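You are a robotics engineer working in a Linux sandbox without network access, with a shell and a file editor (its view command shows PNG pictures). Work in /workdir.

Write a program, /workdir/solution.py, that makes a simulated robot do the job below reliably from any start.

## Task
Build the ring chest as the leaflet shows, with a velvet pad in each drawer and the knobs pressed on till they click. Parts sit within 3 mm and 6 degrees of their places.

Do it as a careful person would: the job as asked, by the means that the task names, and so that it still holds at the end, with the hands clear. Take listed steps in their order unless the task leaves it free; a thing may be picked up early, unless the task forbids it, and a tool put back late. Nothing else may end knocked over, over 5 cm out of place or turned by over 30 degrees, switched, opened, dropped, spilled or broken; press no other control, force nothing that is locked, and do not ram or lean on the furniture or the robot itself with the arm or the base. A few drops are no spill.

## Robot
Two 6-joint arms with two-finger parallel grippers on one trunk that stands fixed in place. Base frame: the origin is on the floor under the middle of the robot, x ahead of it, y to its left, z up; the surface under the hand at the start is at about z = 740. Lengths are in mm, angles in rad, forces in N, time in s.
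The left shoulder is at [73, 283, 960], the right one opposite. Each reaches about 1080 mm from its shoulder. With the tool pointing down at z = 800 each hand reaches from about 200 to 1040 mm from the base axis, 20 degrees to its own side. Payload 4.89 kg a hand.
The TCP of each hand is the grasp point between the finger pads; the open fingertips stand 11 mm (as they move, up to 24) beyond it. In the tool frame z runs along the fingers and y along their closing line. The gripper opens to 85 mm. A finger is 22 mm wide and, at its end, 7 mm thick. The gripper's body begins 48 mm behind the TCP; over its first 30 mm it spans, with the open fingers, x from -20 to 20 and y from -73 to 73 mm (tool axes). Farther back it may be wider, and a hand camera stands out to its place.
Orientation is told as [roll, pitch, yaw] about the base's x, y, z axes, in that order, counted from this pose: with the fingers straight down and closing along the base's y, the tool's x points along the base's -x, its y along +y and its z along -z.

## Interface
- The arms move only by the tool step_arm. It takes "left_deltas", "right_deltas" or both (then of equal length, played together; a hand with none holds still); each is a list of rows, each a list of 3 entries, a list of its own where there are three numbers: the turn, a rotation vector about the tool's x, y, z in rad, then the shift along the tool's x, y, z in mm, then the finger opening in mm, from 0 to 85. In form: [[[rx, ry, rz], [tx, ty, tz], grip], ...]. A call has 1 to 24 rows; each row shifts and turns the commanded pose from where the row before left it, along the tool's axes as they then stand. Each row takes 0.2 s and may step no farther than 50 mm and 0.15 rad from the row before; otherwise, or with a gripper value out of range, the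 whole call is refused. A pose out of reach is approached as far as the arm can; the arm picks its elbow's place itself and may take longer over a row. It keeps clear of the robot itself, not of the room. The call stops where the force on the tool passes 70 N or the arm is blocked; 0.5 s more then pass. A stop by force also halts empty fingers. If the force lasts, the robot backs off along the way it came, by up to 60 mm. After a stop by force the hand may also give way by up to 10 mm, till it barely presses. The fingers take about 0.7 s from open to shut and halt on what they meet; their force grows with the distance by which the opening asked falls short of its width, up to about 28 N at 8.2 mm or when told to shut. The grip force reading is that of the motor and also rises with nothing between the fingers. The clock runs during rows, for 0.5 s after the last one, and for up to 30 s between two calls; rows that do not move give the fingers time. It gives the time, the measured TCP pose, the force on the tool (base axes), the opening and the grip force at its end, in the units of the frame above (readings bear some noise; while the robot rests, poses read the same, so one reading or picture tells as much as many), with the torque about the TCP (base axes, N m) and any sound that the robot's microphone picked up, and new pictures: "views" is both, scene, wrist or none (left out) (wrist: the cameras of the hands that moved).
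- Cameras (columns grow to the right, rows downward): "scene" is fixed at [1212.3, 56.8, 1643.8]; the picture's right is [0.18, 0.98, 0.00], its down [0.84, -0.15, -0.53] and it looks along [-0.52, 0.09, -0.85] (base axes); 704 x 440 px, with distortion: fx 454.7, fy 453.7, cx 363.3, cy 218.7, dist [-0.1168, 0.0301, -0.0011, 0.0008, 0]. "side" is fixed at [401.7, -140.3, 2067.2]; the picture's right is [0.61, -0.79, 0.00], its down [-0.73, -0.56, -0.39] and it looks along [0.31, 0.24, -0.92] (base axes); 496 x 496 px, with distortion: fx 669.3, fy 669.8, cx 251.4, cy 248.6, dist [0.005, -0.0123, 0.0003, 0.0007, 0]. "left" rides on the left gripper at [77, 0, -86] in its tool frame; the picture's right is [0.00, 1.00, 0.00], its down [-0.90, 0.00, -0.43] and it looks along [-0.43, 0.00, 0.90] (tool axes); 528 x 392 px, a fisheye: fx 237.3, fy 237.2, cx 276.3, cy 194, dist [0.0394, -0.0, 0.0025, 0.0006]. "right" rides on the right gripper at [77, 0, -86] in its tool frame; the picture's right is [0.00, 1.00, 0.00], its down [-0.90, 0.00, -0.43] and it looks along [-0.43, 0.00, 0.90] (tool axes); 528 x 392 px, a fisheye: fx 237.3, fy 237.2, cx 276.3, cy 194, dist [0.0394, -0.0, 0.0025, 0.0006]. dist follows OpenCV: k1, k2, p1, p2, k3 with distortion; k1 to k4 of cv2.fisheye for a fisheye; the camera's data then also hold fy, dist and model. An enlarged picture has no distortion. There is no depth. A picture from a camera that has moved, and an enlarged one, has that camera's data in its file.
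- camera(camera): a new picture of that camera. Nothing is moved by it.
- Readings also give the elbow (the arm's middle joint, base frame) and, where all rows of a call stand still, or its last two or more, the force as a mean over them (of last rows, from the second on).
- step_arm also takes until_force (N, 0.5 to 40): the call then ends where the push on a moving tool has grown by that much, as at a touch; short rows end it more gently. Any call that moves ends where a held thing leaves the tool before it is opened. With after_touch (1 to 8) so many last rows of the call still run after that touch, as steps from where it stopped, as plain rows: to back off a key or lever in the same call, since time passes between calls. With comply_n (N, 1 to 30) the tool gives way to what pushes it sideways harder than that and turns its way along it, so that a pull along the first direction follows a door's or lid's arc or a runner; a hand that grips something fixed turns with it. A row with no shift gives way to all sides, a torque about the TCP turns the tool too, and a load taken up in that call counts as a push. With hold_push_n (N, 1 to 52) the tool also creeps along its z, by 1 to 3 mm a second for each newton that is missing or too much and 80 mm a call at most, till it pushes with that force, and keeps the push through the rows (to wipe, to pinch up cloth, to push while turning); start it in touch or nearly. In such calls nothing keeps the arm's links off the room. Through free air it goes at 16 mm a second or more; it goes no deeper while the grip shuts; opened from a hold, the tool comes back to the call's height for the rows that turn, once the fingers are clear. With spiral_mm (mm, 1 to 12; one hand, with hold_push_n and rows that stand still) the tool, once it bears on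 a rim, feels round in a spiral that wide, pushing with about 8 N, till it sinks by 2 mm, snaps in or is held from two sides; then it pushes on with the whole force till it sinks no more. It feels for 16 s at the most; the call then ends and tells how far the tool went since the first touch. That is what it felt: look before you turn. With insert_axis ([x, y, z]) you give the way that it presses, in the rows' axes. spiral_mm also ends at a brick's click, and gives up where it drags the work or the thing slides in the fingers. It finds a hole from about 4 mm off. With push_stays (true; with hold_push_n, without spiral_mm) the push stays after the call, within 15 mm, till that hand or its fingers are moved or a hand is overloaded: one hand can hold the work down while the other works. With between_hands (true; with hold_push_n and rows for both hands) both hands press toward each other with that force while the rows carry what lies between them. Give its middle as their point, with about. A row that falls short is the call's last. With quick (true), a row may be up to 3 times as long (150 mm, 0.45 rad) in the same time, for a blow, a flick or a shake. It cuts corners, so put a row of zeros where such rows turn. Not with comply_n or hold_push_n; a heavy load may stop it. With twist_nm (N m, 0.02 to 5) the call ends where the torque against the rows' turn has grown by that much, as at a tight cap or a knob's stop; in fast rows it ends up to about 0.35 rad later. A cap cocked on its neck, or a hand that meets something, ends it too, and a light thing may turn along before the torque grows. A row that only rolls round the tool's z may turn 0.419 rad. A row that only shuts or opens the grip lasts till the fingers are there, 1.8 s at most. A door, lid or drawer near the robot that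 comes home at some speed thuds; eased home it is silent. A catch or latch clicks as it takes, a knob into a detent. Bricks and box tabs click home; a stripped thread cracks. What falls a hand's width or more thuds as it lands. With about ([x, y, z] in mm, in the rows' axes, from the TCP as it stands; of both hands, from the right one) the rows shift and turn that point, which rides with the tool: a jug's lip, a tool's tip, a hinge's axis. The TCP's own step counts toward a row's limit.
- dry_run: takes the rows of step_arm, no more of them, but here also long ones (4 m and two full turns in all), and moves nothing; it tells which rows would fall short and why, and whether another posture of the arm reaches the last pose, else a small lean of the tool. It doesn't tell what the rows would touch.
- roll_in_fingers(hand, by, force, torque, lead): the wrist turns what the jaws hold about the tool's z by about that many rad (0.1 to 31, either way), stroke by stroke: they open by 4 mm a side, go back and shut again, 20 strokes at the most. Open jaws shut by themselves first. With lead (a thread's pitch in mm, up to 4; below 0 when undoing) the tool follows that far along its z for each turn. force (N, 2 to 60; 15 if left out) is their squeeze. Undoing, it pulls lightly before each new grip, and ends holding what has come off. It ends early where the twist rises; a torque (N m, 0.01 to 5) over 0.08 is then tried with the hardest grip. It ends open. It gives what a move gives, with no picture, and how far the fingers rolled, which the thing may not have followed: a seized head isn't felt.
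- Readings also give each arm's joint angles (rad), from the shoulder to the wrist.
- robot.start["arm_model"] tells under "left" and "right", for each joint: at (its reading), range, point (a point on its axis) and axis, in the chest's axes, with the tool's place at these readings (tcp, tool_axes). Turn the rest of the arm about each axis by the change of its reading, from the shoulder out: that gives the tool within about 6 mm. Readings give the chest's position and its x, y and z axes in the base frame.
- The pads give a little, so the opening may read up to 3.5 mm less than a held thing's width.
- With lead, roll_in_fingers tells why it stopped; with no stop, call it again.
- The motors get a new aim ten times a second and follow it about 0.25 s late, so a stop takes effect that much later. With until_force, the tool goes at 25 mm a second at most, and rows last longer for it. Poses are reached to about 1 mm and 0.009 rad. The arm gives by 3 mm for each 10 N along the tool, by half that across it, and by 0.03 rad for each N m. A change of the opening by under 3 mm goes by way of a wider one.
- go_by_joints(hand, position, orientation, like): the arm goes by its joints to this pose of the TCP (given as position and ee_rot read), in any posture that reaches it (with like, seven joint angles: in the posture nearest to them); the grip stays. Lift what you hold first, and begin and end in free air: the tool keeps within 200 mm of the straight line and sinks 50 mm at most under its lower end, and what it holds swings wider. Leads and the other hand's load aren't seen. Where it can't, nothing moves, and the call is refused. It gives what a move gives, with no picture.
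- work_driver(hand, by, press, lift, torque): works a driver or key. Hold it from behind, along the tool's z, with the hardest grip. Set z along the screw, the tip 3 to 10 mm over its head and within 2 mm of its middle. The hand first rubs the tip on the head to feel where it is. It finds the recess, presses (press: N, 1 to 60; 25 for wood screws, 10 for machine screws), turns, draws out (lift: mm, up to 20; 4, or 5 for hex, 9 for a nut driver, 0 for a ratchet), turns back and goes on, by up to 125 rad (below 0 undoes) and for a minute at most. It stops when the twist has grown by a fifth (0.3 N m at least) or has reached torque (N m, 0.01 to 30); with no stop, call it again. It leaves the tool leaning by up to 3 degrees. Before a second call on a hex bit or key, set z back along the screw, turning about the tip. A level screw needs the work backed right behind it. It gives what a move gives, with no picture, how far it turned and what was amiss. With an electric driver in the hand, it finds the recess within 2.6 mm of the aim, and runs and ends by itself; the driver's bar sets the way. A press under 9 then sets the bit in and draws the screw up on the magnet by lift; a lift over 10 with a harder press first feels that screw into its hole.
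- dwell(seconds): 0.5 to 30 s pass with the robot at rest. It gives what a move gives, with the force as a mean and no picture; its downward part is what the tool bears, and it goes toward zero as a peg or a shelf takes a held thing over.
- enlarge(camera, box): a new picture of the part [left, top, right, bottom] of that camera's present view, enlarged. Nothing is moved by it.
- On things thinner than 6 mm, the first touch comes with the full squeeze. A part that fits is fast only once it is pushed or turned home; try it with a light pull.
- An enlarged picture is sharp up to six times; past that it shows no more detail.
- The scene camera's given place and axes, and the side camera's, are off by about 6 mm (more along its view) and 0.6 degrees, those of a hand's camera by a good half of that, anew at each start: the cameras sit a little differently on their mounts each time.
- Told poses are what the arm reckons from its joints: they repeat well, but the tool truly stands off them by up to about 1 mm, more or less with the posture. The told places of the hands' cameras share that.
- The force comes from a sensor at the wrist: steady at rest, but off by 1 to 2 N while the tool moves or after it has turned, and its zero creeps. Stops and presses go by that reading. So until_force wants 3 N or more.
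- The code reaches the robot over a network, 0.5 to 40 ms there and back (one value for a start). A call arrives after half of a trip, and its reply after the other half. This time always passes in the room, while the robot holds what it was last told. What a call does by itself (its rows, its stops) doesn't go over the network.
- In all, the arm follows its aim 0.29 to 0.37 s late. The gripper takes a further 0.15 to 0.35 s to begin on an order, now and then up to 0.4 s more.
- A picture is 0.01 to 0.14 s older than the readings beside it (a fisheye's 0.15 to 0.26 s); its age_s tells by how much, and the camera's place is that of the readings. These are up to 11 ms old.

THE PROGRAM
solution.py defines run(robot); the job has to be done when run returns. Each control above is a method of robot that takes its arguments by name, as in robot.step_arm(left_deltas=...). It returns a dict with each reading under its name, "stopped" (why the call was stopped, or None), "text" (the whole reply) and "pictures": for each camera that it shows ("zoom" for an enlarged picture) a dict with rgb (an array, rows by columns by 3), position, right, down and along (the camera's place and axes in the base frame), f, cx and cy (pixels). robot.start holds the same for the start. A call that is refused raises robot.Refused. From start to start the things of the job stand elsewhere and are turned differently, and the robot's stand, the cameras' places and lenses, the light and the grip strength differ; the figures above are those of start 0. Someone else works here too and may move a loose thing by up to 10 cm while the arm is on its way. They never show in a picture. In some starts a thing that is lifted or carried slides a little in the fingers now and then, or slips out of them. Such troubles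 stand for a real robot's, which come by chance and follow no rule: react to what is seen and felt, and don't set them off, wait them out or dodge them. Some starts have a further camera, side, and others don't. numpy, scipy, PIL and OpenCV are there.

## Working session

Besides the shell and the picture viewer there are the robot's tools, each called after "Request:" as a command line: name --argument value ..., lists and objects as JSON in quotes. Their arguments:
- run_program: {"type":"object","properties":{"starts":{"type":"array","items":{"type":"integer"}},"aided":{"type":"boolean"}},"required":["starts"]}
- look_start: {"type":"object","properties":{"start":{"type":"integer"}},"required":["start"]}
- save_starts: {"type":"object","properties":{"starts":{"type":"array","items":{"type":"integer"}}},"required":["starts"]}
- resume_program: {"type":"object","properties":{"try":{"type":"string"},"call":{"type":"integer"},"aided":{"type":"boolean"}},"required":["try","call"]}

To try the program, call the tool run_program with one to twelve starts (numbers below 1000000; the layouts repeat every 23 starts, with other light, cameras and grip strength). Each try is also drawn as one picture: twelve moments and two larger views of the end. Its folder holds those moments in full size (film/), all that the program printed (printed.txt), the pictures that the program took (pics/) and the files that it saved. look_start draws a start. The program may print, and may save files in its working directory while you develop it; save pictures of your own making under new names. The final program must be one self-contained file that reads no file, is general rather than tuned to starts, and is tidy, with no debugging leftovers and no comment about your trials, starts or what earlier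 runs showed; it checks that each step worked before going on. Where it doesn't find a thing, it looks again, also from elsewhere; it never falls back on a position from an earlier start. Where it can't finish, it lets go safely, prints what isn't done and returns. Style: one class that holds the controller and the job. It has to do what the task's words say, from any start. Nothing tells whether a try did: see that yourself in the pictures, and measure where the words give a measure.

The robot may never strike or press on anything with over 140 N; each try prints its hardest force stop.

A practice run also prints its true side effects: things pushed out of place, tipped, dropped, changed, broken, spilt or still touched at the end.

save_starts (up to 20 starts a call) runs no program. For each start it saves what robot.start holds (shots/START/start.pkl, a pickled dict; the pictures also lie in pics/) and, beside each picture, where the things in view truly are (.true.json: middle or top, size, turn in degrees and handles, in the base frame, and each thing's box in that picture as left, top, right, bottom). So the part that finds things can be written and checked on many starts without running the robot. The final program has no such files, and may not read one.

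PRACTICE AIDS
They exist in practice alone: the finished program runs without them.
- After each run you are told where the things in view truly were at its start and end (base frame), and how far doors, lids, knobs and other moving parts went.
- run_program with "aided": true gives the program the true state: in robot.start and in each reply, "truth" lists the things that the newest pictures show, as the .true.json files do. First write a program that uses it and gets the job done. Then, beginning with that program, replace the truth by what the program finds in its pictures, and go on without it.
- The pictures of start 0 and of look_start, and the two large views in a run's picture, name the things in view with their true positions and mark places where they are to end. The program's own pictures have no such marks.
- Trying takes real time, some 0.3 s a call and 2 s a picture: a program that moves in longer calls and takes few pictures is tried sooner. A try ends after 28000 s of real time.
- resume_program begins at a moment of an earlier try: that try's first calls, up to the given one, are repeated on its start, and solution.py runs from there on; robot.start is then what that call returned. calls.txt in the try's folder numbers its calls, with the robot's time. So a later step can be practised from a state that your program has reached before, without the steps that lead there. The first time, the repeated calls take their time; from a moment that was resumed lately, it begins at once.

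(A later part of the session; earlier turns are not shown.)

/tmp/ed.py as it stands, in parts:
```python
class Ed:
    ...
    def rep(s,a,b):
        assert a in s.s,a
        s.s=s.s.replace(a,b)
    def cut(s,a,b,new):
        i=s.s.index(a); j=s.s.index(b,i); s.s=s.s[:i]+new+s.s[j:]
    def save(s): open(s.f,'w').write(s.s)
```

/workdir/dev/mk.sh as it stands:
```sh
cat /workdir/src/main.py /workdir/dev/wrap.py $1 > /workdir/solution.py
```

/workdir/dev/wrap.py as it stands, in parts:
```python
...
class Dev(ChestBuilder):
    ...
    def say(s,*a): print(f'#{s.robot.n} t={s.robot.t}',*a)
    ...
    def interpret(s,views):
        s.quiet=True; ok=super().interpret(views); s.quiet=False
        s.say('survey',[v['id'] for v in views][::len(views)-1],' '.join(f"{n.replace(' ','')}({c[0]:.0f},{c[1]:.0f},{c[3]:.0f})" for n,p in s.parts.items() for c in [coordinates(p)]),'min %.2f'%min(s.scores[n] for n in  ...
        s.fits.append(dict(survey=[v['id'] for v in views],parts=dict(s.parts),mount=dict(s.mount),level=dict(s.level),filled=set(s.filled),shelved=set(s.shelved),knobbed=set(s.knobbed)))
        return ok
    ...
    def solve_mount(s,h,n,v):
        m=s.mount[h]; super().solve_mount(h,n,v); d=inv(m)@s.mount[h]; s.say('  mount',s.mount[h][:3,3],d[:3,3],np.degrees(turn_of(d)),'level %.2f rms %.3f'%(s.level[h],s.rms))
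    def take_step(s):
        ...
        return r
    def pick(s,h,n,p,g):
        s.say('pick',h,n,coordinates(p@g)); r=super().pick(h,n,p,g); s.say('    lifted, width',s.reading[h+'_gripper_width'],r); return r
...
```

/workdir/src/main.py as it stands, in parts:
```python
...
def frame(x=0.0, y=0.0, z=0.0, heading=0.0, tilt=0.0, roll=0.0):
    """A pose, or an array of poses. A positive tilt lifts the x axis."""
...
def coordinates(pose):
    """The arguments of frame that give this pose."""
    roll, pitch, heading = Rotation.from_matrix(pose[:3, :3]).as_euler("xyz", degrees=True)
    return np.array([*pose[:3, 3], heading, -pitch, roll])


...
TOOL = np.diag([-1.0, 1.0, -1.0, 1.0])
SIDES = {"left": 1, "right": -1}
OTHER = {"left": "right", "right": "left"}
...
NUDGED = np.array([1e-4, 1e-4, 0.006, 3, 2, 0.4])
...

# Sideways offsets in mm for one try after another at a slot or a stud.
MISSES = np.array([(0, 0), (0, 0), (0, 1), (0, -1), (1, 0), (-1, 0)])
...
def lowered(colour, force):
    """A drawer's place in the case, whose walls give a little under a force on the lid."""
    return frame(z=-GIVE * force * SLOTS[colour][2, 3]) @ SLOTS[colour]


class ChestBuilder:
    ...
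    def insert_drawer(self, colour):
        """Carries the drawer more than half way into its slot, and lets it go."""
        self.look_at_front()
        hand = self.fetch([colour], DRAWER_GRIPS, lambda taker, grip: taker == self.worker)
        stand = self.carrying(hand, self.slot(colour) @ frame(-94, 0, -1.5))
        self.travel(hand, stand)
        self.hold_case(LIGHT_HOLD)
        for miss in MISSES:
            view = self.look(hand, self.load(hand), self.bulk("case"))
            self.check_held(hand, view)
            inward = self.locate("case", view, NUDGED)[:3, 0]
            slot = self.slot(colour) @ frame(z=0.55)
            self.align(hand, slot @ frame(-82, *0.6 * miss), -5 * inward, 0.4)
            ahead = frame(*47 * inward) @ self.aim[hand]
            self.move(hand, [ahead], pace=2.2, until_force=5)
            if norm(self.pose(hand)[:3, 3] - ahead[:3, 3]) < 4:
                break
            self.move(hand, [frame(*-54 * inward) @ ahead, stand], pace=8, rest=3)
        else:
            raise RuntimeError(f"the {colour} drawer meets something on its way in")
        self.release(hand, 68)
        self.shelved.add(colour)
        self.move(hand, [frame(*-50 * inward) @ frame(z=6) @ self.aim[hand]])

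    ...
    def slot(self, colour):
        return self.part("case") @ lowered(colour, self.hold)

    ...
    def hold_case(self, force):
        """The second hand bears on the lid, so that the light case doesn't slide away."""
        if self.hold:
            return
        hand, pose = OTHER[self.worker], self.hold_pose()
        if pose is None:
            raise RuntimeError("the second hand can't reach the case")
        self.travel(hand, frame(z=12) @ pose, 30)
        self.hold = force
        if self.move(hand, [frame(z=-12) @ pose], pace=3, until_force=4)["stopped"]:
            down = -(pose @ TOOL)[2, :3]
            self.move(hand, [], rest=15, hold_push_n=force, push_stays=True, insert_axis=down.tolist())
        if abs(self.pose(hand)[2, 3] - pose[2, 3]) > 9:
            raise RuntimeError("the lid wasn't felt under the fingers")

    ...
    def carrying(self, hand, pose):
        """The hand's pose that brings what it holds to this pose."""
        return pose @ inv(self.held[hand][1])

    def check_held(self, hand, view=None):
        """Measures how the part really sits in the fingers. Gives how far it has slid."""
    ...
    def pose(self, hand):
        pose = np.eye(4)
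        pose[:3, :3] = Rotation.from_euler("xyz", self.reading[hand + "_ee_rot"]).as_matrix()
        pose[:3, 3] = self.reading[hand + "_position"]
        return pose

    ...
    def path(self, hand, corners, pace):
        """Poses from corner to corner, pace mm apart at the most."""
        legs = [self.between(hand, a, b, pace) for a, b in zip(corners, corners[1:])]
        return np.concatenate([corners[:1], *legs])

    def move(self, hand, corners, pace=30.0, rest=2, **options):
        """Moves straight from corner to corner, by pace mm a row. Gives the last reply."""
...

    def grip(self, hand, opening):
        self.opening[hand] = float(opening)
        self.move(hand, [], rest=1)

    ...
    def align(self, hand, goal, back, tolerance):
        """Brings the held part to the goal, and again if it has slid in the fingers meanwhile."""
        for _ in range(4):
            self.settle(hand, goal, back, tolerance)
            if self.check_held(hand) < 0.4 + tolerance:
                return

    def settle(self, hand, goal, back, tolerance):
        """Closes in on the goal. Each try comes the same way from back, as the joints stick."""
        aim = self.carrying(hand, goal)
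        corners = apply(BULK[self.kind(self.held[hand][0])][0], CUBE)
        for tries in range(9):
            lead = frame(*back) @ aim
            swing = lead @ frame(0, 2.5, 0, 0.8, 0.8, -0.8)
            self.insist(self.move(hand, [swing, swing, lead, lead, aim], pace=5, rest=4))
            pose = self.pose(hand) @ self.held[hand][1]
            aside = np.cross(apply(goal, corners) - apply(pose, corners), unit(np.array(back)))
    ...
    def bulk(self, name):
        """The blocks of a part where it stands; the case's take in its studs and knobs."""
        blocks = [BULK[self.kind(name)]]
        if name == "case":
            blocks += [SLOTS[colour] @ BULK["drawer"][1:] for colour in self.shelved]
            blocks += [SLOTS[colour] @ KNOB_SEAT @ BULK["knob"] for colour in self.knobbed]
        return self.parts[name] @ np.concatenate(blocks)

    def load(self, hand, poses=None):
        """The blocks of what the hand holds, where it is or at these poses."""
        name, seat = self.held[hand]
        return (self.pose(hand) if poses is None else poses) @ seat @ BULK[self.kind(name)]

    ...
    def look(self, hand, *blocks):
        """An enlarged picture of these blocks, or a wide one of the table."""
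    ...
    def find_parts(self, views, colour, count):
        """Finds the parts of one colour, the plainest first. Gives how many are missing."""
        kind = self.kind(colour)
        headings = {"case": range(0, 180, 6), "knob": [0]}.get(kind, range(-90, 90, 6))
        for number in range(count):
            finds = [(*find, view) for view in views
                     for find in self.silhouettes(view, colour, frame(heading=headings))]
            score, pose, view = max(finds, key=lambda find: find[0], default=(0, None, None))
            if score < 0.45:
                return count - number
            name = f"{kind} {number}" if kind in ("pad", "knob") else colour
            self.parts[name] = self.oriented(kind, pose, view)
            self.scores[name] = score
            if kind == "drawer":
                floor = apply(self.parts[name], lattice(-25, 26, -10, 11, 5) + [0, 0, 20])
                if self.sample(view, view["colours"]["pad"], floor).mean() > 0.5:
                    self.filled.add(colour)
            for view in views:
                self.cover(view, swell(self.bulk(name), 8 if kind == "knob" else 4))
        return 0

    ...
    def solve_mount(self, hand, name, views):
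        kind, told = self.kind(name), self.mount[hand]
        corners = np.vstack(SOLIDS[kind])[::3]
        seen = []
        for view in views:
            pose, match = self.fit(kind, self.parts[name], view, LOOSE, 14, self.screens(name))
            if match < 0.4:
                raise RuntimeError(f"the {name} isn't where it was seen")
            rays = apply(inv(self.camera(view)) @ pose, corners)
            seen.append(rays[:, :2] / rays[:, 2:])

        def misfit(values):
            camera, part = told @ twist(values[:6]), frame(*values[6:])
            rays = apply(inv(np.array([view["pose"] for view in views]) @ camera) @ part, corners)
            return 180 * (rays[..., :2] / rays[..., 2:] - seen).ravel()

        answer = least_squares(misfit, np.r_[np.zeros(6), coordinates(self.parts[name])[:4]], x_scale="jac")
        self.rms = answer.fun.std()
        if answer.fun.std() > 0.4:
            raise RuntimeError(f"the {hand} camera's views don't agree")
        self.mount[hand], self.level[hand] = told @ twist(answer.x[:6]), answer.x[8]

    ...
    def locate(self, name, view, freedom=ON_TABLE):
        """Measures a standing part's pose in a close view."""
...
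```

View /workdir/v/a.png

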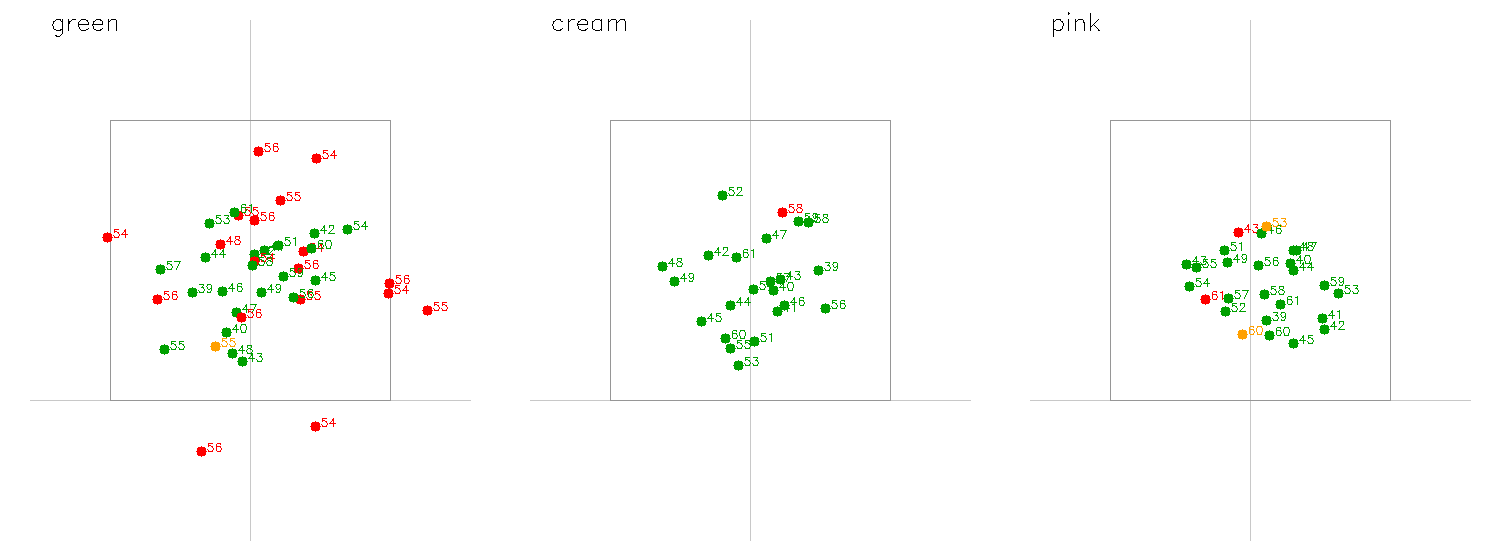

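```bash
cd /workdir; cat > /tmp/st.py <<'EOF'
import sys,pickle,glob; sys.path[:0]=['src','dev']
from main import *
np.set_printoptions(precision=2,suppress=True,linewidth=160)
R=pickle.load(open('/tmp/ins.pkl','rb'))
for d in sorted({r['run'] for r in R if r['went']<44}):
    M=pickle.load(open(d+'/log.pkl','rb'))['moves']
    for r in R:
        if r['run']!=d or not any(q['run']==d and q['col']==r['col'] and q['went']<44 for q in R): continue
        for i,m in enumerate(M):
            if m['hand']=='left' and 'left' in m['held'] and len(m['corners'])==1 and np.allclose(r['pose']@m['held']['left'][1],r['D'],atol=1e-6) and abs(norm((m['corners'][0]-m['start'])[:3,3])-47)<.01:
                S=inv(r['C']@lowered(r['col'],9)); f=lambda P:(S@P@m['held']['left'][1]@frame(39,0,15))[:3,3]-[0,0,15]
                print(d[5:],r['col'][:2],'%2.0f'%r['went'],'aim',f(m['start']),'start',r['t1'],'end',f(m['end']),coordinates(S@m['end']@m['held']['left'][1])[3:])
EOF
python3 /tmp/st.py; grep -n "" runs/031_start54/printed.txt | sed -n 36p | cut -c1-300
```

```text
025_start43 pi  3 aim [-42.81   0.28   0.05] start [-43.    -0.06   0.84] end [-39.29  -0.61   1.04] [-0.06  0.02  0.13]
025_start43 pi 47 aim [-43.08   0.01   0.57] start [-42.56  -0.32   0.68] end [ 4.19 -0.74  1.02] [-0.18  0.08  0.05]
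025_start48 gr  5 aim [-43.05  -0.19   0.47] start [-42.85  -0.15   0.78] end [-38.3    0.14   1.77] [-0.26  0.19 -0.1 ]
025_start48 gr 47 aim [-42.74  -0.01   0.01] start [-43.65  -0.09   0.23] end [ 3.62  0.33 -0.14] [-0.03 -0.23  0.08]
031_start53 pi 35 aim [-42.11   0.05  -0.29] start [-42.62   0.08   0.87] end [-6.78  0.48  0.72] [ 0.21  0.07 -0.07]
031_start53 pi 47 aim [-42.89   0.47  -0.85] start [-42.63   0.44   0.53] end [ 5.02 -0.17  0.57] [ 0.13  0.02 -0.06]
031_start54 gr  5 aim [-43.38  -0.19   0.88] start [-43.26   0.02   0.69] end [-38.17   0.34   1.29] [ 0.04 -0.02 -0.06]
031_start54 gr  4 aim [-43.01   0.03   0.55] start [-43.36   0.27   0.74] end [-39.05   0.51   0.94] [0.16 0.21 0.09]
031_start54 gr  4 aim [-43.01   0.03   1.15] start [-42.66   0.33   1.21] end [-38.91   0.57   1.71] [-0.   0.1  0. ]
031_start54 gr  6 aim [-43.02   0.09  -0.41] start [-42.53   0.33  -0.13] end [-36.95   0.58  -0.13] [ 0.17 -0.12  0.22]
031_start54 gr  4 aim [-43.16   0.73   0.95] start [-43.25   0.69   0.53] end [-38.65   0.93   0.93] [0.05 0.18 0.01]
031_start54 gr  5 aim [-43.    -0.57   0.54] start [-43.1   -0.71   0.81] end [-38.29  -0.26   1.22] [0.08 0.3  0.12]
031_start54 gr 47 aim [-42.94  -0.21  -0.19] start [-43.64   0.49   0.85] end [2.4  0.27 0.56] [-0.07  0.05  0.11]
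031_start55 gr  5 aim [-43.67   0.32   0.29] start [-42.91   0.25   0.5 ] end [-38.72  -0.06   0.9 ] [ 0.18 -0.06 -0.15]
031_start55 gr  4 aim [-42.74   0.65   0.59] start [-43.45  -0.06   0.92] end [-38.62  -0.28   1.42] [-0.01 -0.   -0.05]
031_start55 gr  4 aim [-42.77   0.68   0.81] start [-43.2    0.15   1.  ] end [-39.23  -0.15   1.09] [ 0.1  -0.05  0.29]
031_start55 gr 32 aim [-42.95   0.06  -0.34] start [-43.04  -0.17   0.27] end [-10.64  -0.73   0.15] [ 0.11  0.06 -0.09]
031_start55 gr  6 aim [-43.51   1.44   0.75] start [-43.05   0.89   0.45] end [-37.9    0.82   0.85] [-0.08  0.01  0.29]
031_start55 gr 47 aim [-42.84  -0.02   0.84] start [-43.24  -0.43   0.25] end [ 3.44 -0.35  0.04] [ 0.2  -0.28 -0.19]
031_start56 gr  5 aim [-42.82  -0.18   0.35] start [-42.91  -0.04   0.41] end [-37.95  -0.91   0.61] [-0.37 -0.07 -0.06]
031_start56 gr  4 aim [-42.78   0.04   0.43] start [-43.44   0.02   0.9 ] end [-38.62  -0.42   0.8 ] [-0.24  0.21 -0.2 ]
031_start56 gr  4 aim [-42.78   0.52   1.2 ] start [-42.46   0.04   1.24] end [-38.6   -0.03   1.18] [ 0.16 -0.17 -0.05]
031_start56 gr  5 aim [-42.93   0.01  -0.7 ] start [-42.93  -0.24  -0.26] end [-37.73  -0.67  -0.46] [-0.13  0.01 -0.2 ]
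031_start56 gr  9 aim [-43.16   0.48  -0.34] start [-43.7    0.7    0.58] end [-34.05   1.42   0.25] [ 0.37 -0.27  0.16]
031_start56 gr  2 aim [-42.57  -0.82  -1.15] start [-42.45  -0.46   0.5 ] end [-40.84  -0.63   0.8 ] [ 0.13 -0.3  -0.04]
031_start56 gr  4 aim [-42.78   0.03   0.18] start [-43.12   0.24   0.66] end [-38.68   0.36   1.46] [ 0.1  -0.14 -0.15]
031_start56 gr 47 aim [-42.48   0.17   0.12] start [-43.45   0.22   0.51] end [4.16 0.33 0.11] [ 0.17 -0.2   0.16]
031_start58 cr  4 aim [-42.97   0.59   0.17] start [-42.86   0.16   0.94] end [-39.42   0.11   1.34] [-0.09  0.04 -0.02]
031_start58 cr 47 aim [-42.63   0.49  -0.32] start [-43.17   0.29   0.89] end [3.56 0.36 0.81] [-0.02  0.04  0.1 ]
031_start60 pi 34 aim [-42.98   0.52   0.07] start [-42.96  -0.04   0.33] end [-9.    0.2   0.21] [ 0.03 -0.09  0.06]
031_start60 pi 47 aim [-43.21   0.81   0.02] start [-43.2    0.1    0.32] end [ 3.13  0.   -0.21] [ 0.04  0.17 -0.03]
031_start61 pi  5 aim [-42.77   0.31   0.39] start [-43.27  -0.22   0.5 ] end [-37.47  -0.14   1.19] [-0.06  0.05 -0.14]
031_start61 pi 47 aim [-42.39   0.03   0.  ] start [-43.36   0.15   0.48] end [ 2.77 -0.07 -0.22] [ 0.15 -0.17 -0.14]
36:#84 t=173.9    touch left short [0.62 0.35 0.02] F [0.0, 0.2, 0.0] False 
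```

```bash
cd /workdir; ls dev | tr '\n' ' '; grep -l "spiral" -r dev src runs/*/solution.py runs/*/printed.txt 2>/dev/null | head; ls runs/031_start54 | head
```

```text
ba.pkl ba.py cmp.py col.py drift.py e1.py e2.py e3.py e4.py e5.py e6.py e7.py ed.py fit.py fitset.py fuzz.py grip.py ins.py ins2.py knobs.py lib.py main_019.py main_020.py main_025.py main_031.py mk.sh mktruth.py mock.py mockall.sh newfit.py regress.py regsurvey.py rep.py resurvey.py sheet.py show.py slips.py squash.py surv.py tune.py wrap.py calls.txt
film
film.png
log.pkl
pics
printed.txt
solution.py
```

```bash
cd /workdir; cat > dev/e8.py <<'EOF'

def restore(robot,name,n):
    L=pickle.load(open('/workdir/runs/%s/log.pkl'%name,'rb')); now=robot.start; robot.start=L['start']
    d=Dev(robot); d.__dict__.update(L['states'][max(k for k in L['states'] if k<=n)]); d.robot.n=n; d.t0=time.time()
    d.reading.update(now)
    for m in L['moves']:
        if m['n']<n: d.aim[m['hand']]=m['end']; d.opening[m['hand']]=m['op']
    m=[m for m in L['moves'] if m['n']>=n][0]; d.aim[m['hand']]=m['start']; d.held=dict(m['held']); d.parts=dict(m['parts']); d.hold=9
    return d
def tail(d,c): return (inv(d.slot(c))@d.pose('left')@d.held['left'][1]@frame(39,0,15))[:3,3]-[0,0,15]
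def run(robot):
    d=restore(robot,'031_start54',99); h='left'; c='green'
    stand=d.carrying(h,d.slot(c)@frame(-94,0,-1.5))
    try:
      for k,miss in enumerate([None,(0,1.2),(1.3,0),(-1,-1.2)]):
        inward=d.parts['case'][:3,0]
        if miss:
            view=d.look(h,d.load(h),d.bulk('case')); d.check_held(h,view); inward=d.locate('case',view,NUDGED)[:3,0]
            d.align(h,d.slot(c)@frame(z=.55)@frame(-82,*miss),-5*inward,.4)
        print('start',miss,tail(d,c)); t=d.robot.t; out=d.aim[h]
        r=d.move(h,[],rest=3,hold_push_n=3,spiral_mm=2,insert_axis=((d.aim[h]@TOOL)[:3,:3].T@inward).tolist())
        print('end',tail(d,c),r['left_force'],r['right_force'],r['stopped'],r['t']-t)
        d.aim[h]=d.pose(h); d.look(h,d.load(h),d.bulk('case'))
        back=frame(*-inward*(tail(d,c)[0]+50))@d.aim[h]
        d.move(h,[back,stand],pace=4,rest=3)
      view=d.look(h,d.load(h),d.bulk('case')); d.check_held(h,view); inward=d.locate('case',view,NUDGED)[:3,0]
    except Exception: print(traceback.format_exc())
EOF
sh dev/mk.sh dev/e8.py
```

```text
(no output)
```

Request:
resume_program --try "031_start54" --call 99

```text
start 54: the program ran to its end; ended at 320 s after 29 calls; force stops 0; side effects: rc case is still touched; rc drawer green is still touched; picture: runs/032_start54/film.png
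truly, at the start (base frame, mm): ring chest case middle [790.0, 179.0, 796.0], turned -117.0 degrees; ring drawer middle [728.0, 328.0, 755.0], turned -96.0 degrees; velvet ring pad middle [702.0, -166.0, 751.0], turned -12.0 degrees; ring drawer middle [701.0, 441.0, 755.0], turned -70.0 degrees; velvet ring pad middle [850.0, -167.0, 751.0], turned -95.0 degrees; ring drawer middle [941.0, 288.0, 755.0], turned -98.0 degrees; velvet ring pad middle [887.0, 32.0, 751.0], turned -76.0 degrees; brass drawer knob middle [878.0, 221.0, 748.0], turned 27.0 degrees; brass drawer knob middle [632.0, -45.0, 748.0], turned 92.0 degrees; brass drawer knob middle [903.0, 163.0, 748.0], turned 83.0 degrees
truly, at the end (base frame, mm): ring chest case middle [782.0, 139.0, 795.0], turned -137.0 degrees; ring drawer middle [710.0, 212.0, 759.0], turned -135.0 degrees; velvet ring pad middle [702.0, -166.0, 751.0], turned -12.0 degrees; ring drawer middle [701.0, 441.0, 755.0], turned -70.0 degrees; velvet ring pad middle [850.0, -167.0, 751.0], turned -95.0 degrees; ring drawer middle [941.0, 288.0, 755.0], turned -98.0 degrees; velvet ring pad middle [712.0, 210.0, 758.0], turned -136.0 degrees; brass drawer knob middle [878.0, 221.0, 748.0], turned 27.0 degrees; brass drawer knob middle [632.0, -45.0, 748.0], turned 92.0 degrees; brass drawer knob middle [903.0, 163.0, 748.0], turned 83.0 degrees; leaflet middle [1140.0, 142.0, 873.0], turned -93.0 degrees
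start None [-43.11   0.09   0.49]
end [0.09 0.3  1.11] [-0.5, -0.3, -0.5] [-0.9, -1.2, 9.4] None 224.5
#103 t=228.8   fit0 drawer [1] match 0.77 d [-0.   -0.03 -0.02] [ 0.03  0.03 -0.01]
#103 t=228.8   fit1 case [1] match 1.00 d [-0.39  0.22 -0.15] [-0.   -0.    0.01]
#106 t=238.4   settled 3 [ 0.32 -0.19 -0.17] [ 0.02 -0.07  0.11]
#107 t=238.4   fit2 drawer [2] match 0.76 d [-0.01  0.03  0.  ] [-0.    0.    0.01]
start (0, 1.2) [-42.71  -0.08   1.62]
   #108 t=250.5 step_arm  the left tool went since the first touch: [32.1, -32.3, -1.2]
end [ 6.43 -0.13  0.94] [-0.4, -0.1, -0.2] [0.1, -0.4, 9.4] None 12.099999999999994
#111 t=255.2   fit3 drawer [4] match 0.78 d [ 0.01 -0.02 -0.01] [ 0.03 -0.    0.01]
#111 t=255.2   fit4 case [4] match 1.00 d [ 0.14  0.13 -0.07] [ 0. -0.  0.]
#116 t=271.0   settled 5 [ 0.17 -0.15  0.05] [-0.11 -0.06  0.05]
#117 t=271.0   fit5 drawer [5] match 0.76 d [-0.01  0.02 -0.  ] [-0.01  0.01 -0.  ]
start (1.3, 0) [-42.85   1.24   0.63]
   #118 t=292.7 step_arm  the left tool went since the first touch: [30.3, -32.0, -0.3]
end [4.83 0.76 0.12] [-0.4, 0.1, -0.9] [2.0, -1.0, 9.2] None 21.69999999999999
#121 t=297.2   fit6 drawer [7] match 0.78 d [ 0.01 -0.02 -0.01] [ 0.02 -0.    0.01]
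#121 t=297.2   fit7 case [7] match 1.00 d [ 2.09  0.72 -0.16] [ 0.   -0.   -0.04]
#123 t=304.4   settled 2 [-0.32  0.05 -0.15] [ 0.12 -0.12  0.08]
#124 t=304.4   fit8 drawer [8] match 0.77 d [-0.01  0.04  0.  ] [ 0.01  0.   -0.  ]
start (-1, -1.2) [-43.36  -0.89  -0.72]
   #125 t=315.7 step_arm  the left tool went since the first touch: [31.4, -31.0, 0.5]
end [6.31 0.09 0.93] [-1.3, -0.3, 0.0] [1.5, -1.1, 8.7] None 11.300000000000011
#128 t=320.4   fit9 drawer [10] match 0.79 d [ 0.01 -0.03  0.03] [ 0.01 -0.05  0.  ]
#128 t=320.4   fit10 case [10] match 1.00 d [-0.02  0.16 -0.23] [ 0.   -0.   -0.09]
```

```bash
cd /workdir; cat dev/ed.py; sed -n 98,130p runs/032_start54/calls.txt | cut -c1-160
```

```text
class Ed:
    def __init__(s,f='/workdir/src/main.py'): s.f=f; s.s=open(f).read()
    def rep(s,a,b):
        assert a in s.s,a
        s.s=s.s.replace(a,b)
    def cut(s,a,b,new):
        i=s.s.index(a); j=s.s.index(b,i); s.s=s.s[:i]+new+s.s[j:]
    def save(s): open(s.f,'w').write(s.s)
98 211.7 s step_arm
99 211.7 s enlarge
100 224.5 s step_arm
101 224.5 s enlarge
102 228.8 s step_arm
103 228.8 s enlarge
104 233.1 s step_arm
105 235.8 s step_arm
106 238.4 s step_arm
107 238.4 s enlarge
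108 250.5 s step_arm
109 250.5 s enlarge
110 255.2 s step_arm
111 255.2 s enlarge
112 259.6 s step_arm
113 262.4 s step_arm
114 265.3 s step_arm
115 268.1 s step_arm
116 271.0 s step_arm
117 271.0 s enlarge
118 292.7 s step_arm
119 292.7 s enlarge
120 297.2 s step_arm
121 297.2 s enlarge
122 301.6 s step_arm
123 304.4 s step_arm
124 304.4 s enlarge
125 315.7 s step_arm
126 315.7 s enlarge
127 320.4 s step_arm
128 320.4 s enlarge
```

```bash
cd /workdir; cat > /tmp/e.py <<'EOF'
import sys; sys.path.insert(0,'/workdir/dev')
from ed import Ed
e=Ed()
e.cut('''        for miss in MISSES:
            view = self.look(hand, self.load(hand), self.bulk("case"))''','''        else:
            raise RuntimeError(f"the {colour} drawer meets''','''        for _ in range(4):
            view = self.look(hand, self.load(hand), self.bulk("case"))
            self.check_held(hand, view)
            inward = self.locate("case", view, NUDGED)[:3, 0]
            self.align(hand, self.slot(colour) @ frame(-82, 0, 0.4), -5 * inward, 0.5)
            ahead = frame(*47 * inward) @ self.aim[hand]
            self.press(hand, inward, 3, rest=3, spiral_mm=2)
            short = inward @ (ahead - self.aim[hand])[:3, 3]
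            if 3 < short < 38:
                self.move(hand, [frame(*short * inward) @ self.aim[hand]], pace=2.2, until_force=5)
            if inward @ (ahead - self.pose(hand))[:3, 3] < 4:
                break
            self.move(hand, [frame(*-54 * inward) @ ahead, stand], pace=8, rest=3)
''')
e.rep('''"""Carries the drawer more than half way into its slot, and lets it go."""''','''"""Feels the drawer into its slot, carries it more than half way in, and lets it go."""''')
e.rep('''            down = -(pose @ TOOL)[2, :3]
            self.move(hand, [], rest=15, hold_push_n=force, push_stays=True, insert_axis=down.tolist())
''','''            self.press(hand, DOWN, force, rest=15, push_stays=True)
''')
e.rep('''    def grip(self, hand, opening):''','''    def press(self, hand, way, force, **options):
        """Lets the hand creep this way till it pushes with the force."""
        axis = way @ (self.aim[hand] @ TOOL)[:3, :3]
        self.move(hand, [], hold_push_n=force, insert_axis=axis.tolist(), **options)
        self.aim[hand] = self.pose(hand)

    def grip(self, hand, opening):''')
e.rep('''SIDES = {"left": 1''','''DOWN = np.array([0.0, 0.0, -1.0])
SIDES = {"left": 1''')
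e.rep("for one try after another at a slot or a stud.","for one try after another at a stud.")
e.rep("            self.scores[name] = score\n","")
e.rep("        self.rms = answer.fun.std()\n","")
e.save()
w=Ed('/workdir/dev/wrap.py')
w.rep(''','min %.2f'%min(s.scores[n] for n in s.parts),s.filled''',''',s.filled''')
w.rep("""'level %.2f rms %.3f'%(s.level[h],s.rms))""","""'level %.2f'%s.level[h])""")
w.rep("    def pick(s,h,n,p,g):","""    def press(s,h,way,force,**k):
        t=s.robot.t; p=s.pose(h); super().press(h,way,force,**k)
        if 'spiral_mm' in k: s.say('   spiral',(inv(s.parts['case'])[:3,:3]@(s.pose(h)-p)[:3,3]),'%.1f s'%(s.robot.t-t),s.reading[h+'_force'],s.reading['stopped'])
    def pick(s,h,n,p,g):""")
w.save()
EOF
python3 /tmp/e.py; grep -n "scores\|\.rms" dev/*.py | grep -v "^dev/main_" | cut -c1-140; awk 'length>100' src/main.py | wc -l; awk 'length>110' src/main.py | wc -l; awk '{ if (length>m) m=length } END {print m}' src/main.py; sh dev/mk.sh; python3 -c "import ast;ast.parse(open('solution.py').read())"; which flake8 pyflakes black pycodestyle; python3 -m pyflakes --version
```

```text
dev/knobs.py:11:        g=np.reshape(f['pose'],(-1,4,4))[0]; n=min((n for n in b.parts if 'knob' in n),key=lambda n:norm(b.parts[n][:3,3]-g[
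dev/knobs.py:14:        out.append(f"{d[5:]} fit{i} "+' | '.join('%.2f %.3f'%x for x in b.scores.values())+' '+r)
dev/regsurvey.py:8:        b.scores={}; views,ok=redo(b,V,f); low.append(min(b.scores.values(),default=0))
dev/regsurvey.py:12:            if norm(q[:3,3]-p[:3,3])>4 or abs(a)>4 and k!='knob': out.append(f"{d} v{f['survey'][0]} {n} {coordinates(p)
dev/rep.py:11:    r=R(); r.start=pickle.load(open('shots/0/start.pkl','rb')); b=ChestBuilder(r); b.scores={}
dev/resurvey.py:10:    print(ok,{n:(coordinates(p)[[0,1,3]].round(),round(float(b.scores[n]),2)) for n,p in b.parts.items()},b.filled)
dev/surv.py:8:    r=R(); r.start=pickle.load(open(f'shots/{s}/start.pkl','rb')); b=ChestBuilder(r); b.scores={}
dev/surv.py:23:        o+=f"{n[0]}:{b.scores[n]:.2f},{norm(e):.0f}"+(f",{a:.0f} " if n[0]!='k' else ' ')
dev/wrap.py:18:        s.scores={}; s.states={}; s.moves=[]; s.skip=False; s.views=[]; s.fits=[]; s.quiet=False; super().__init__(Spy(r))
40
4
116which: no flake8 in (/usr/local/sbin:/usr/local/bin:/usr/sbin:/usr/bin:/sbin:/bin)
which: no pyflakes in (/usr/local/sbin:/usr/local/bin:/usr/sbin:/usr/bin:/sbin:/bin)
which: no black in (/usr/local/sbin:/usr/local/bin:/usr/sbin:/usr/bin:/sbin:/bin)
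which: no pycodestyle in (/usr/local/sbin:/usr/local/bin:/usr/sbin:/usr/bin:/sbin:/bin)
python3.13: No module named pyflakes
```

Request:
run_program --starts '[62,63,64,65,66,67,68,69,70,71,72,73]'

```text
start 62: the program ran to its end; ended at 1015 s after 405 calls; force stops 0; side effects: none; picture: runs/033_start62/film.png
truly, at the start (base frame, mm): ring chest case middle [895.0, 214.0, 796.0], turned 75.0 degrees; ring drawer middle [687.0, 162.0, 755.0], turned -56.0 degrees; velvet ring pad middle [874.0, 99.0, 751.0], turned -86.0 degrees; ring drawer middle [841.0, 455.0, 755.0], turned -102.0 degrees; velvet ring pad middle [693.0, -106.0, 751.0], turned 70.0 degrees; ring drawer middle [934.0, 327.0, 755.0], turned -83.0 degrees; velvet ring pad middle [825.0, -259.0, 751.0], turned 102.0 degrees; brass drawer knob middle [824.0, -123.0, 748.0], turned 25.0 degrees; brass drawer knob middle [703.0, 34.0, 748.0], turned -144.0 degrees; brass drawer knob middle [798.0, -24.0, 748.0], turned 60.0 degrees
truly, at the end (base frame, mm): ring chest case middle [843.0, 155.0, 796.0], turned -151.0 degrees; ring drawer middle [840.0, 162.0, 761.0], turned -151.0 degrees; velvet ring pad middle [842.0, 159.0, 760.0], turned -151.0 degrees; ring drawer middle [840.0, 161.0, 795.0], turned -151.0 degrees; velvet ring pad middle [841.0, 159.0, 794.0], turned 30.0 degrees; ring drawer middle [840.0, 162.0, 830.0], turned -151.0 degrees; velvet ring pad middle [841.0, 160.0, 829.0], turned 29.0 degrees; brass drawer knob middle [818.0, 200.0, 830.0], turned -151.0 degrees; brass drawer knob middle [819.0, 200.0, 761.0], turned 30.0 degrees; brass drawer knob middle [818.0, 200.0, 795.0], turned -151.0 degrees
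                                                                                                                                                                                                                                                                                                                                                                                                                                                                                                                                                                                                                                                                                                                                                                                                                                                                                                                                                                                                                                                                                                                                                                                                                                                                                                                                                                                                                                                                                                                                                                                                                                                                                                                                                                                                                                                                                                                                                                                                                                                                                                                                                                                                                                                                                                                                                                                                                                                                                                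                                                                                    
END 3 3 3 1390

start 63: the program ran to its end; ended at 1144 s after 471 calls; force stops 0; side effects: none; picture: runs/033_start63/film.png
truly, at the start (base frame, mm): ring chest case middle [804.0, -36.0, 796.0], turned 12.0 degrees; ring drawer middle [754.0, 249.0, 755.0], turned -69.0 degrees; velvet ring pad middle [690.0, -120.0, 751.0], turned 168.0 degrees; ring drawer middle [803.0, 415.0, 755.0], turned -127.0 degrees; velvet ring pad middle [943.0, -167.0, 751.0], turned 7.0 degrees; ring drawer middle [926.0, 200.0, 755.0], turned -117.0 degrees; velvet ring pad middle [717.0, -296.0, 751.0], turned -171.0 degrees; brass drawer knob middle [946.0, 128.0, 748.0], turned -79.0 degrees; brass drawer knob middle [897.0, 73.0, 748.0], turned 78.0 degrees; brass drawer knob middle [720.0, -50.0, 748.0], turned 173.0 degrees
truly, at the end (base frame, mm): ring chest case middle [845.0, -64.0, 796.0], turned -136.0 degrees; ring drawer middle [840.0, -60.0, 761.0], turned -136.0 degrees; velvet ring pad middle [842.0, -61.0, 760.0], turned 44.0 degrees; ring drawer middle [840.0, -59.0, 795.0], turned -136.0 degrees; velvet ring pad middle [842.0, -62.0, 829.0], turned -136.0 degrees; ring drawer middle [840.0, -60.0, 830.0], turned -136.0 degrees; velvet ring pad middle [842.0, -61.0, 794.0], turned -136.0 degrees; brass drawer knob middle [809.0, -28.0, 795.0], turned 44.0 degrees; brass drawer knob middle [809.0, -28.0, 761.0], turned -136.0 degrees; brass drawer knob middle [809.0, -28.0, 830.0], turned -136.0 degrees
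                                                                                                                                                                                                                                                                                                                                                                                                                                                                                                                                                                                                                                                                                                                                                                                                                                                                                                                                                                                                                                                                                                                                                                                                                                                                                                                                                                                                                                                                                                                                                                                                                                                                                                                                                                                                                                                                                                                                                                                                                                                                                                                                                                                                                                                                                                                                                                                                                                                                                                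                                                                                    
END 3 3 3 1606

start 64: the program ran to its end; ended at 978 s after 407 calls; force stops 0; side effects: none; picture: runs/033_start64/film.png
truly, at the start (base frame, mm): ring chest case middle [862.0, 108.0, 796.0], turned 29.0 degrees; ring drawer middle [694.0, 319.0, 755.0], turned -106.0 degrees; velvet ring pad middle [715.0, 227.0, 751.0], turned -73.0 degrees; ring drawer middle [700.0, 427.0, 755.0], turned -58.0 degrees; velvet ring pad middle [719.0, 60.0, 751.0], turned 114.0 degrees; ring drawer middle [936.0, 337.0, 755.0], turned -89.0 degrees; velvet ring pad middle [849.0, -116.0, 751.0], turned 147.0 degrees; brass drawer knob middle [881.0, -28.0, 748.0], turned 60.0 degrees; brass drawer knob middle [649.0, -138.0, 748.0], turned 142.0 degrees; brass drawer knob middle [934.0, -137.0, 748.0], turned -111.0 degrees
truly, at the end (base frame, mm): ring chest case middle [865.0, 94.0, 796.0], turned -151.0 degrees; ring drawer middle [861.0, 100.0, 761.0], turned -151.0 degrees; velvet ring pad middle [862.0, 97.0, 760.0], turned -150.0 degrees; ring drawer middle [861.0, 100.0, 795.0], turned -151.0 degrees; velvet ring pad middle [863.0, 97.0, 794.0], turned 29.0 degrees; ring drawer middle [862.0, 100.0, 830.0], turned -151.0 degrees; velvet ring pad middle [863.0, 97.0, 829.0], turned 29.0 degrees; brass drawer knob middle [840.0, 138.0, 761.0], turned -151.0 degrees; brass drawer knob middle [840.0, 139.0, 830.0], turned -151.0 degrees; brass drawer knob middle [840.0, 138.0, 795.0], turned 29.0 degrees
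                                                                                                                                                                                                                                                                                                                                                                                                                                                                                                                                                                                                                                                                                                                                                                                                                                                                                                                                                                                                                                                                                                                                                                                                                                                                                                                                                                                                                                                                                                                                                                                                                                                                                                                                                                                                                                                                                                                                                                                                                                                                                                                                                                                                                                                                                                                                                                                                                                                                                                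                                                                                    
END 3 3 3 1386

start 65: the program ran to its end; ended at 995 s after 402 calls; force stops 0; side effects: none; picture: runs/033_start65/film.png
truly, at the start (base frame, mm): ring chest case middle [843.0, 260.0, 796.0], turned 46.0 degrees; ring drawer middle [794.0, 374.0, 755.0], turned -86.0 degrees; velvet ring pad middle [781.0, 15.0, 751.0], turned -124.0 degrees; ring drawer middle [705.0, 471.0, 755.0], turned -89.0 degrees; velvet ring pad middle [824.0, -92.0, 751.0], turned 125.0 degrees; ring drawer middle [910.0, 377.0, 755.0], turned -104.0 degrees; velvet ring pad middle [893.0, 67.0, 751.0], turned 31.0 degrees; brass drawer knob middle [756.0, 149.0, 748.0], turned -172.0 degrees; brass drawer knob middle [718.0, 218.0, 748.0], turned 106.0 degrees; brass drawer knob middle [696.0, -81.0, 748.0], turned 99.0 degrees
truly, at the end (base frame, mm): ring chest case middle [863.0, 116.0, 796.0], turned -151.0 degrees; ring drawer middle [860.0, 122.0, 761.0], turned -151.0 degrees; velvet ring pad middle [861.0, 120.0, 794.0], turned -151.0 degrees; ring drawer middle [859.0, 122.0, 795.0], turned -151.0 degrees; velvet ring pad middle [861.0, 120.0, 829.0], turned 29.0 degrees; ring drawer middle [859.0, 122.0, 830.0], turned -151.0 degrees; velvet ring pad middle [862.0, 119.0, 760.0], turned 30.0 degrees; brass drawer knob middle [838.0, 161.0, 761.0], turned 29.0 degrees; brass drawer knob middle [838.0, 160.0, 795.0], turned 29.0 degrees; brass drawer knob middle [838.0, 160.0, 830.0], turned -151.0 degrees
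                                                                                                                                                                                                                                                                                                                                                                                                                                                                                                                                                                                                                                                                                                                                                                                                                                                                                                                                                                                                                                                                                                                                                                                                                                                                                                                                                                                                                                                                                                                                                                                                                                                                                                                                                                                                                                                                                                                                                                                                                                                                                                                                                                                                                                                                                                                                                                                                                                                                                                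                                                                                    
END 3 3 3 1431

start 66: the program ran to its end; ended at 978 s after 396 calls; force stops 0; side effects: none; picture: runs/033_start66/film.png
truly, at the start (base frame, mm): ring chest case middle [858.0, -160.0, 796.0], turned -84.0 degrees; ring drawer middle [701.0, 106.0, 755.0], turned -89.0 degrees; velvet ring pad middle [949.0, 74.0, 751.0], turned 72.0 degrees; ring drawer middle [693.0, 189.0, 755.0], turned -92.0 degrees; velvet ring pad middle [874.0, -40.0, 751.0], turned 19.0 degrees; ring drawer middle [812.0, 136.0, 755.0], turned -94.0 degrees; velvet ring pad middle [716.0, -239.0, 751.0], turned 92.0 degrees; brass drawer knob middle [784.0, -56.0, 748.0], turned 169.0 degrees; brass drawer knob middle [710.0, -65.0, 748.0], turned -84.0 degrees; brass drawer knob middle [886.0, -294.0, 748.0], turned 95.0 degrees
truly, at the end (base frame, mm): ring chest case middle [850.0, -186.0, 796.0], turned -122.0 degrees; ring drawer middle [844.0, -183.0, 761.0], turned -122.0 degrees; velvet ring pad middle [847.0, -184.0, 794.0], turned 59.0 degrees; ring drawer middle [844.0, -182.0, 795.0], turned -122.0 degrees; velvet ring pad middle [847.0, -184.0, 760.0], turned 58.0 degrees; ring drawer middle [844.0, -183.0, 830.0], turned -121.0 degrees; velvet ring pad middle [846.0, -185.0, 829.0], turned 58.0 degrees; brass drawer knob middle [806.0, -160.0, 761.0], turned 58.0 degrees; brass drawer knob middle [807.0, -159.0, 795.0], turned 58.0 degrees; brass drawer knob middle [806.0, -160.0, 830.0], turned -121.0 degrees
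                                                                                                                                                                                                                                                                                                                                                                                                                                                                                                                                                                                                                                                                                                                                                                                                                                                                                                                                                                                                                                                                                                                                                                                                                                                                                                                                                                                                                                                                                                                                                                                                                                                                                                                                                                                                                                                                                                                                                                                                                                                                                                                                                                                                                                                                                                                                                                                                                                                                                                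                                                                                    
END 3 3 3 1389

start 67: the program ran to its end; ended at 2749 s after 1189 calls; force stops 0; side effects: none; picture: runs/033_start67/film.png
truly, at the start (base frame, mm): ring chest case middle [826.0, 63.0, 796.0], turned 12.0 degrees; ring drawer middle [870.0, 199.0, 755.0], turned -99.0 degrees; velvet ring pad middle [901.0, -195.0, 751.0], turned -109.0 degrees; ring drawer middle [729.0, 338.0, 755.0], turned -103.0 degrees; velvet ring pad middle [679.0, 166.0, 751.0], turned -173.0 degrees; ring drawer middle [875.0, 357.0, 755.0], turned -91.0 degrees; velvet ring pad middle [834.0, -75.0, 751.0], turned 55.0 degrees; brass drawer knob middle [920.0, 282.0, 748.0], turned 154.0 degrees; brass drawer knob middle [1015.0, 178.0, 748.0], turned 83.0 degrees; brass drawer knob middle [667.0, -5.0, 748.0], turned 104.0 degrees
truly, at the end (base frame, mm): ring chest case middle [885.0, 37.0, 796.0], turned -148.0 degrees; ring drawer middle [781.0, 375.0, 755.0], turned 5.0 degrees; velvet ring pad middle [882.0, 41.0, 829.0], turned -148.0 degrees; ring drawer middle [881.0, 43.0, 795.0], turned -148.0 degrees; velvet ring pad middle [781.0, 379.0, 754.0], turned 5.0 degrees; ring drawer middle [881.0, 43.0, 830.0], turned -148.0 degrees; velvet ring pad middle [883.0, 40.0, 794.0], turned 32.0 degrees; brass drawer knob middle [920.0, 282.0, 748.0], turned 154.0 degrees; brass drawer knob middle [817.0, 258.0, 748.0], turned -83.0 degrees; brass drawer knob middle [667.0, -5.0, 748.0], turned 100.0 degrees
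                                                                                                                                                                                                                                                                                                                                                                                                                                                                                                                                                                                                                                                                                                                                                                                                                                                                                                                                                                                                                                                                                                                                                                                                                                                                                                                                                                                                                                                                                                                                                                                                                                                                                                                                                                                                                                                                                                                                                                                                                                                                                                                                                                                                                                                                                                                                                                                                                                                                                                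                                                                                    
END 3 3 0 3246

start 68: the program ran to its end; ended at 1130 s after 451 calls; force stops 0; side effects: none; picture: runs/033_start68/film.png
truly, at the start (base frame, mm): ring chest case middle [868.0, 180.0, 796.0], turned -148.0 degrees; ring drawer middle [684.0, 277.0, 755.0], turned -71.0 degrees; velvet ring pad middle [701.0, -93.0, 751.0], turned -170.0 degrees; ring drawer middle [777.0, 475.0, 755.0], turned -66.0 degrees; velvet ring pad middle [802.0, -194.0, 751.0], turned 127.0 degrees; ring drawer middle [942.0, 299.0, 755.0], turned -74.0 degrees; velvet ring pad middle [764.0, 45.0, 751.0], turned -167.0 degrees; brass drawer knob middle [764.0, 121.0, 748.0], turned -11.0 degrees; brass drawer knob middle [975.0, -160.0, 748.0], turned 119.0 degrees; brass drawer knob middle [851.0, -60.0, 748.0], turned -95.0 degrees
truly, at the end (base frame, mm): ring chest case middle [852.0, 150.0, 796.0], turned -166.0 degrees; ring drawer middle [850.0, 157.0, 761.0], turned -165.0 degrees; velvet ring pad middle [852.0, 154.0, 794.0], turned -165.0 degrees; ring drawer middle [851.0, 157.0, 795.0], turned -166.0 degrees; velvet ring pad middle [851.0, 154.0, 829.0], turned -166.0 degrees; ring drawer middle [850.0, 157.0, 830.0], turned -166.0 degrees; velvet ring pad middle [851.0, 154.0, 760.0], turned -166.0 degrees; brass drawer knob middle [839.0, 199.0, 761.0], turned -165.0 degrees; brass drawer knob middle [839.0, 199.0, 830.0], turned -166.0 degrees; brass drawer knob middle [840.0, 199.0, 795.0], turned 14.0 degrees
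                                                                                                                                                                                                                                                                                                                                                                                                                                                                                                                                                                                                                                                                                                                                                                                                                                                                                                                                                                                                                                                                                                                                                                                                                                                                                                                                                                                                                                                                                                                                                                                                                                                                                                                                                                                                                                                                                                                                                                                                                                                                                                                                                                                                                                                                                                                                                                                                                                                                                                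                                                                                    
END 3 3 3 1526

start 69: the program ran to its end; ended at 985 s after 396 calls; force stops 0; side effects: none; picture: runs/033_start69/film.png
truly, at the start (base frame, mm): ring chest case middle [856.0, 200.0, 796.0], turned -97.0 degrees; ring drawer middle [874.0, 354.0, 755.0], turned -123.0 degrees; velvet ring pad middle [788.0, -19.0, 751.0], turned -13.0 degrees; ring drawer middle [713.0, 536.0, 755.0], turned -85.0 degrees; velvet ring pad middle [676.0, 221.0, 751.0], turned 135.0 degrees; ring drawer middle [834.0, 479.0, 755.0], turned -97.0 degrees; velvet ring pad middle [966.0, -77.0, 751.0], turned 90.0 degrees; brass drawer knob middle [707.0, 299.0, 748.0], turned 171.0 degrees; brass drawer knob middle [881.0, 52.0, 748.0], turned 122.0 degrees; brass drawer knob middle [834.0, 111.0, 748.0], turned 30.0 degrees
truly, at the end (base frame, mm): ring chest case middle [823.0, 177.0, 796.0], turned -165.0 degrees; ring drawer middle [820.0, 184.0, 761.0], turned -165.0 degrees; velvet ring pad middle [823.0, 181.0, 794.0], turned -165.0 degrees; ring drawer middle [821.0, 184.0, 795.0], turned -165.0 degrees; velvet ring pad middle [822.0, 182.0, 760.0], turned 15.0 degrees; ring drawer middle [822.0, 184.0, 830.0], turned -165.0 degrees; velvet ring pad middle [822.0, 181.0, 829.0], turned 15.0 degrees; brass drawer knob middle [810.0, 227.0, 830.0], turned 15.0 degrees; brass drawer knob middle [810.0, 227.0, 795.0], turned -165.0 degrees; brass drawer knob middle [809.0, 226.0, 761.0], turned 15.0 degrees
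                                                                                                                                                                                                                                                                                                                                                                                                                                                                                                                                                                                                                                                                                                                                                                                                                                                                                                                                                                                                                                                                                                                                                                                                                                                                                                                                                                                                                                                                                                                                                                                                                                                                                                                                                                                                                                                                                                                                                                                                                                                                                                                                                                                                                                                                                                                                                                                                                                                                                                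                                                                                    
END 3 3 3 1411

start 70: the program ran to its end; ended at 936 s after 389 calls; force stops 0; side effects: none; picture: runs/033_start70/film.png
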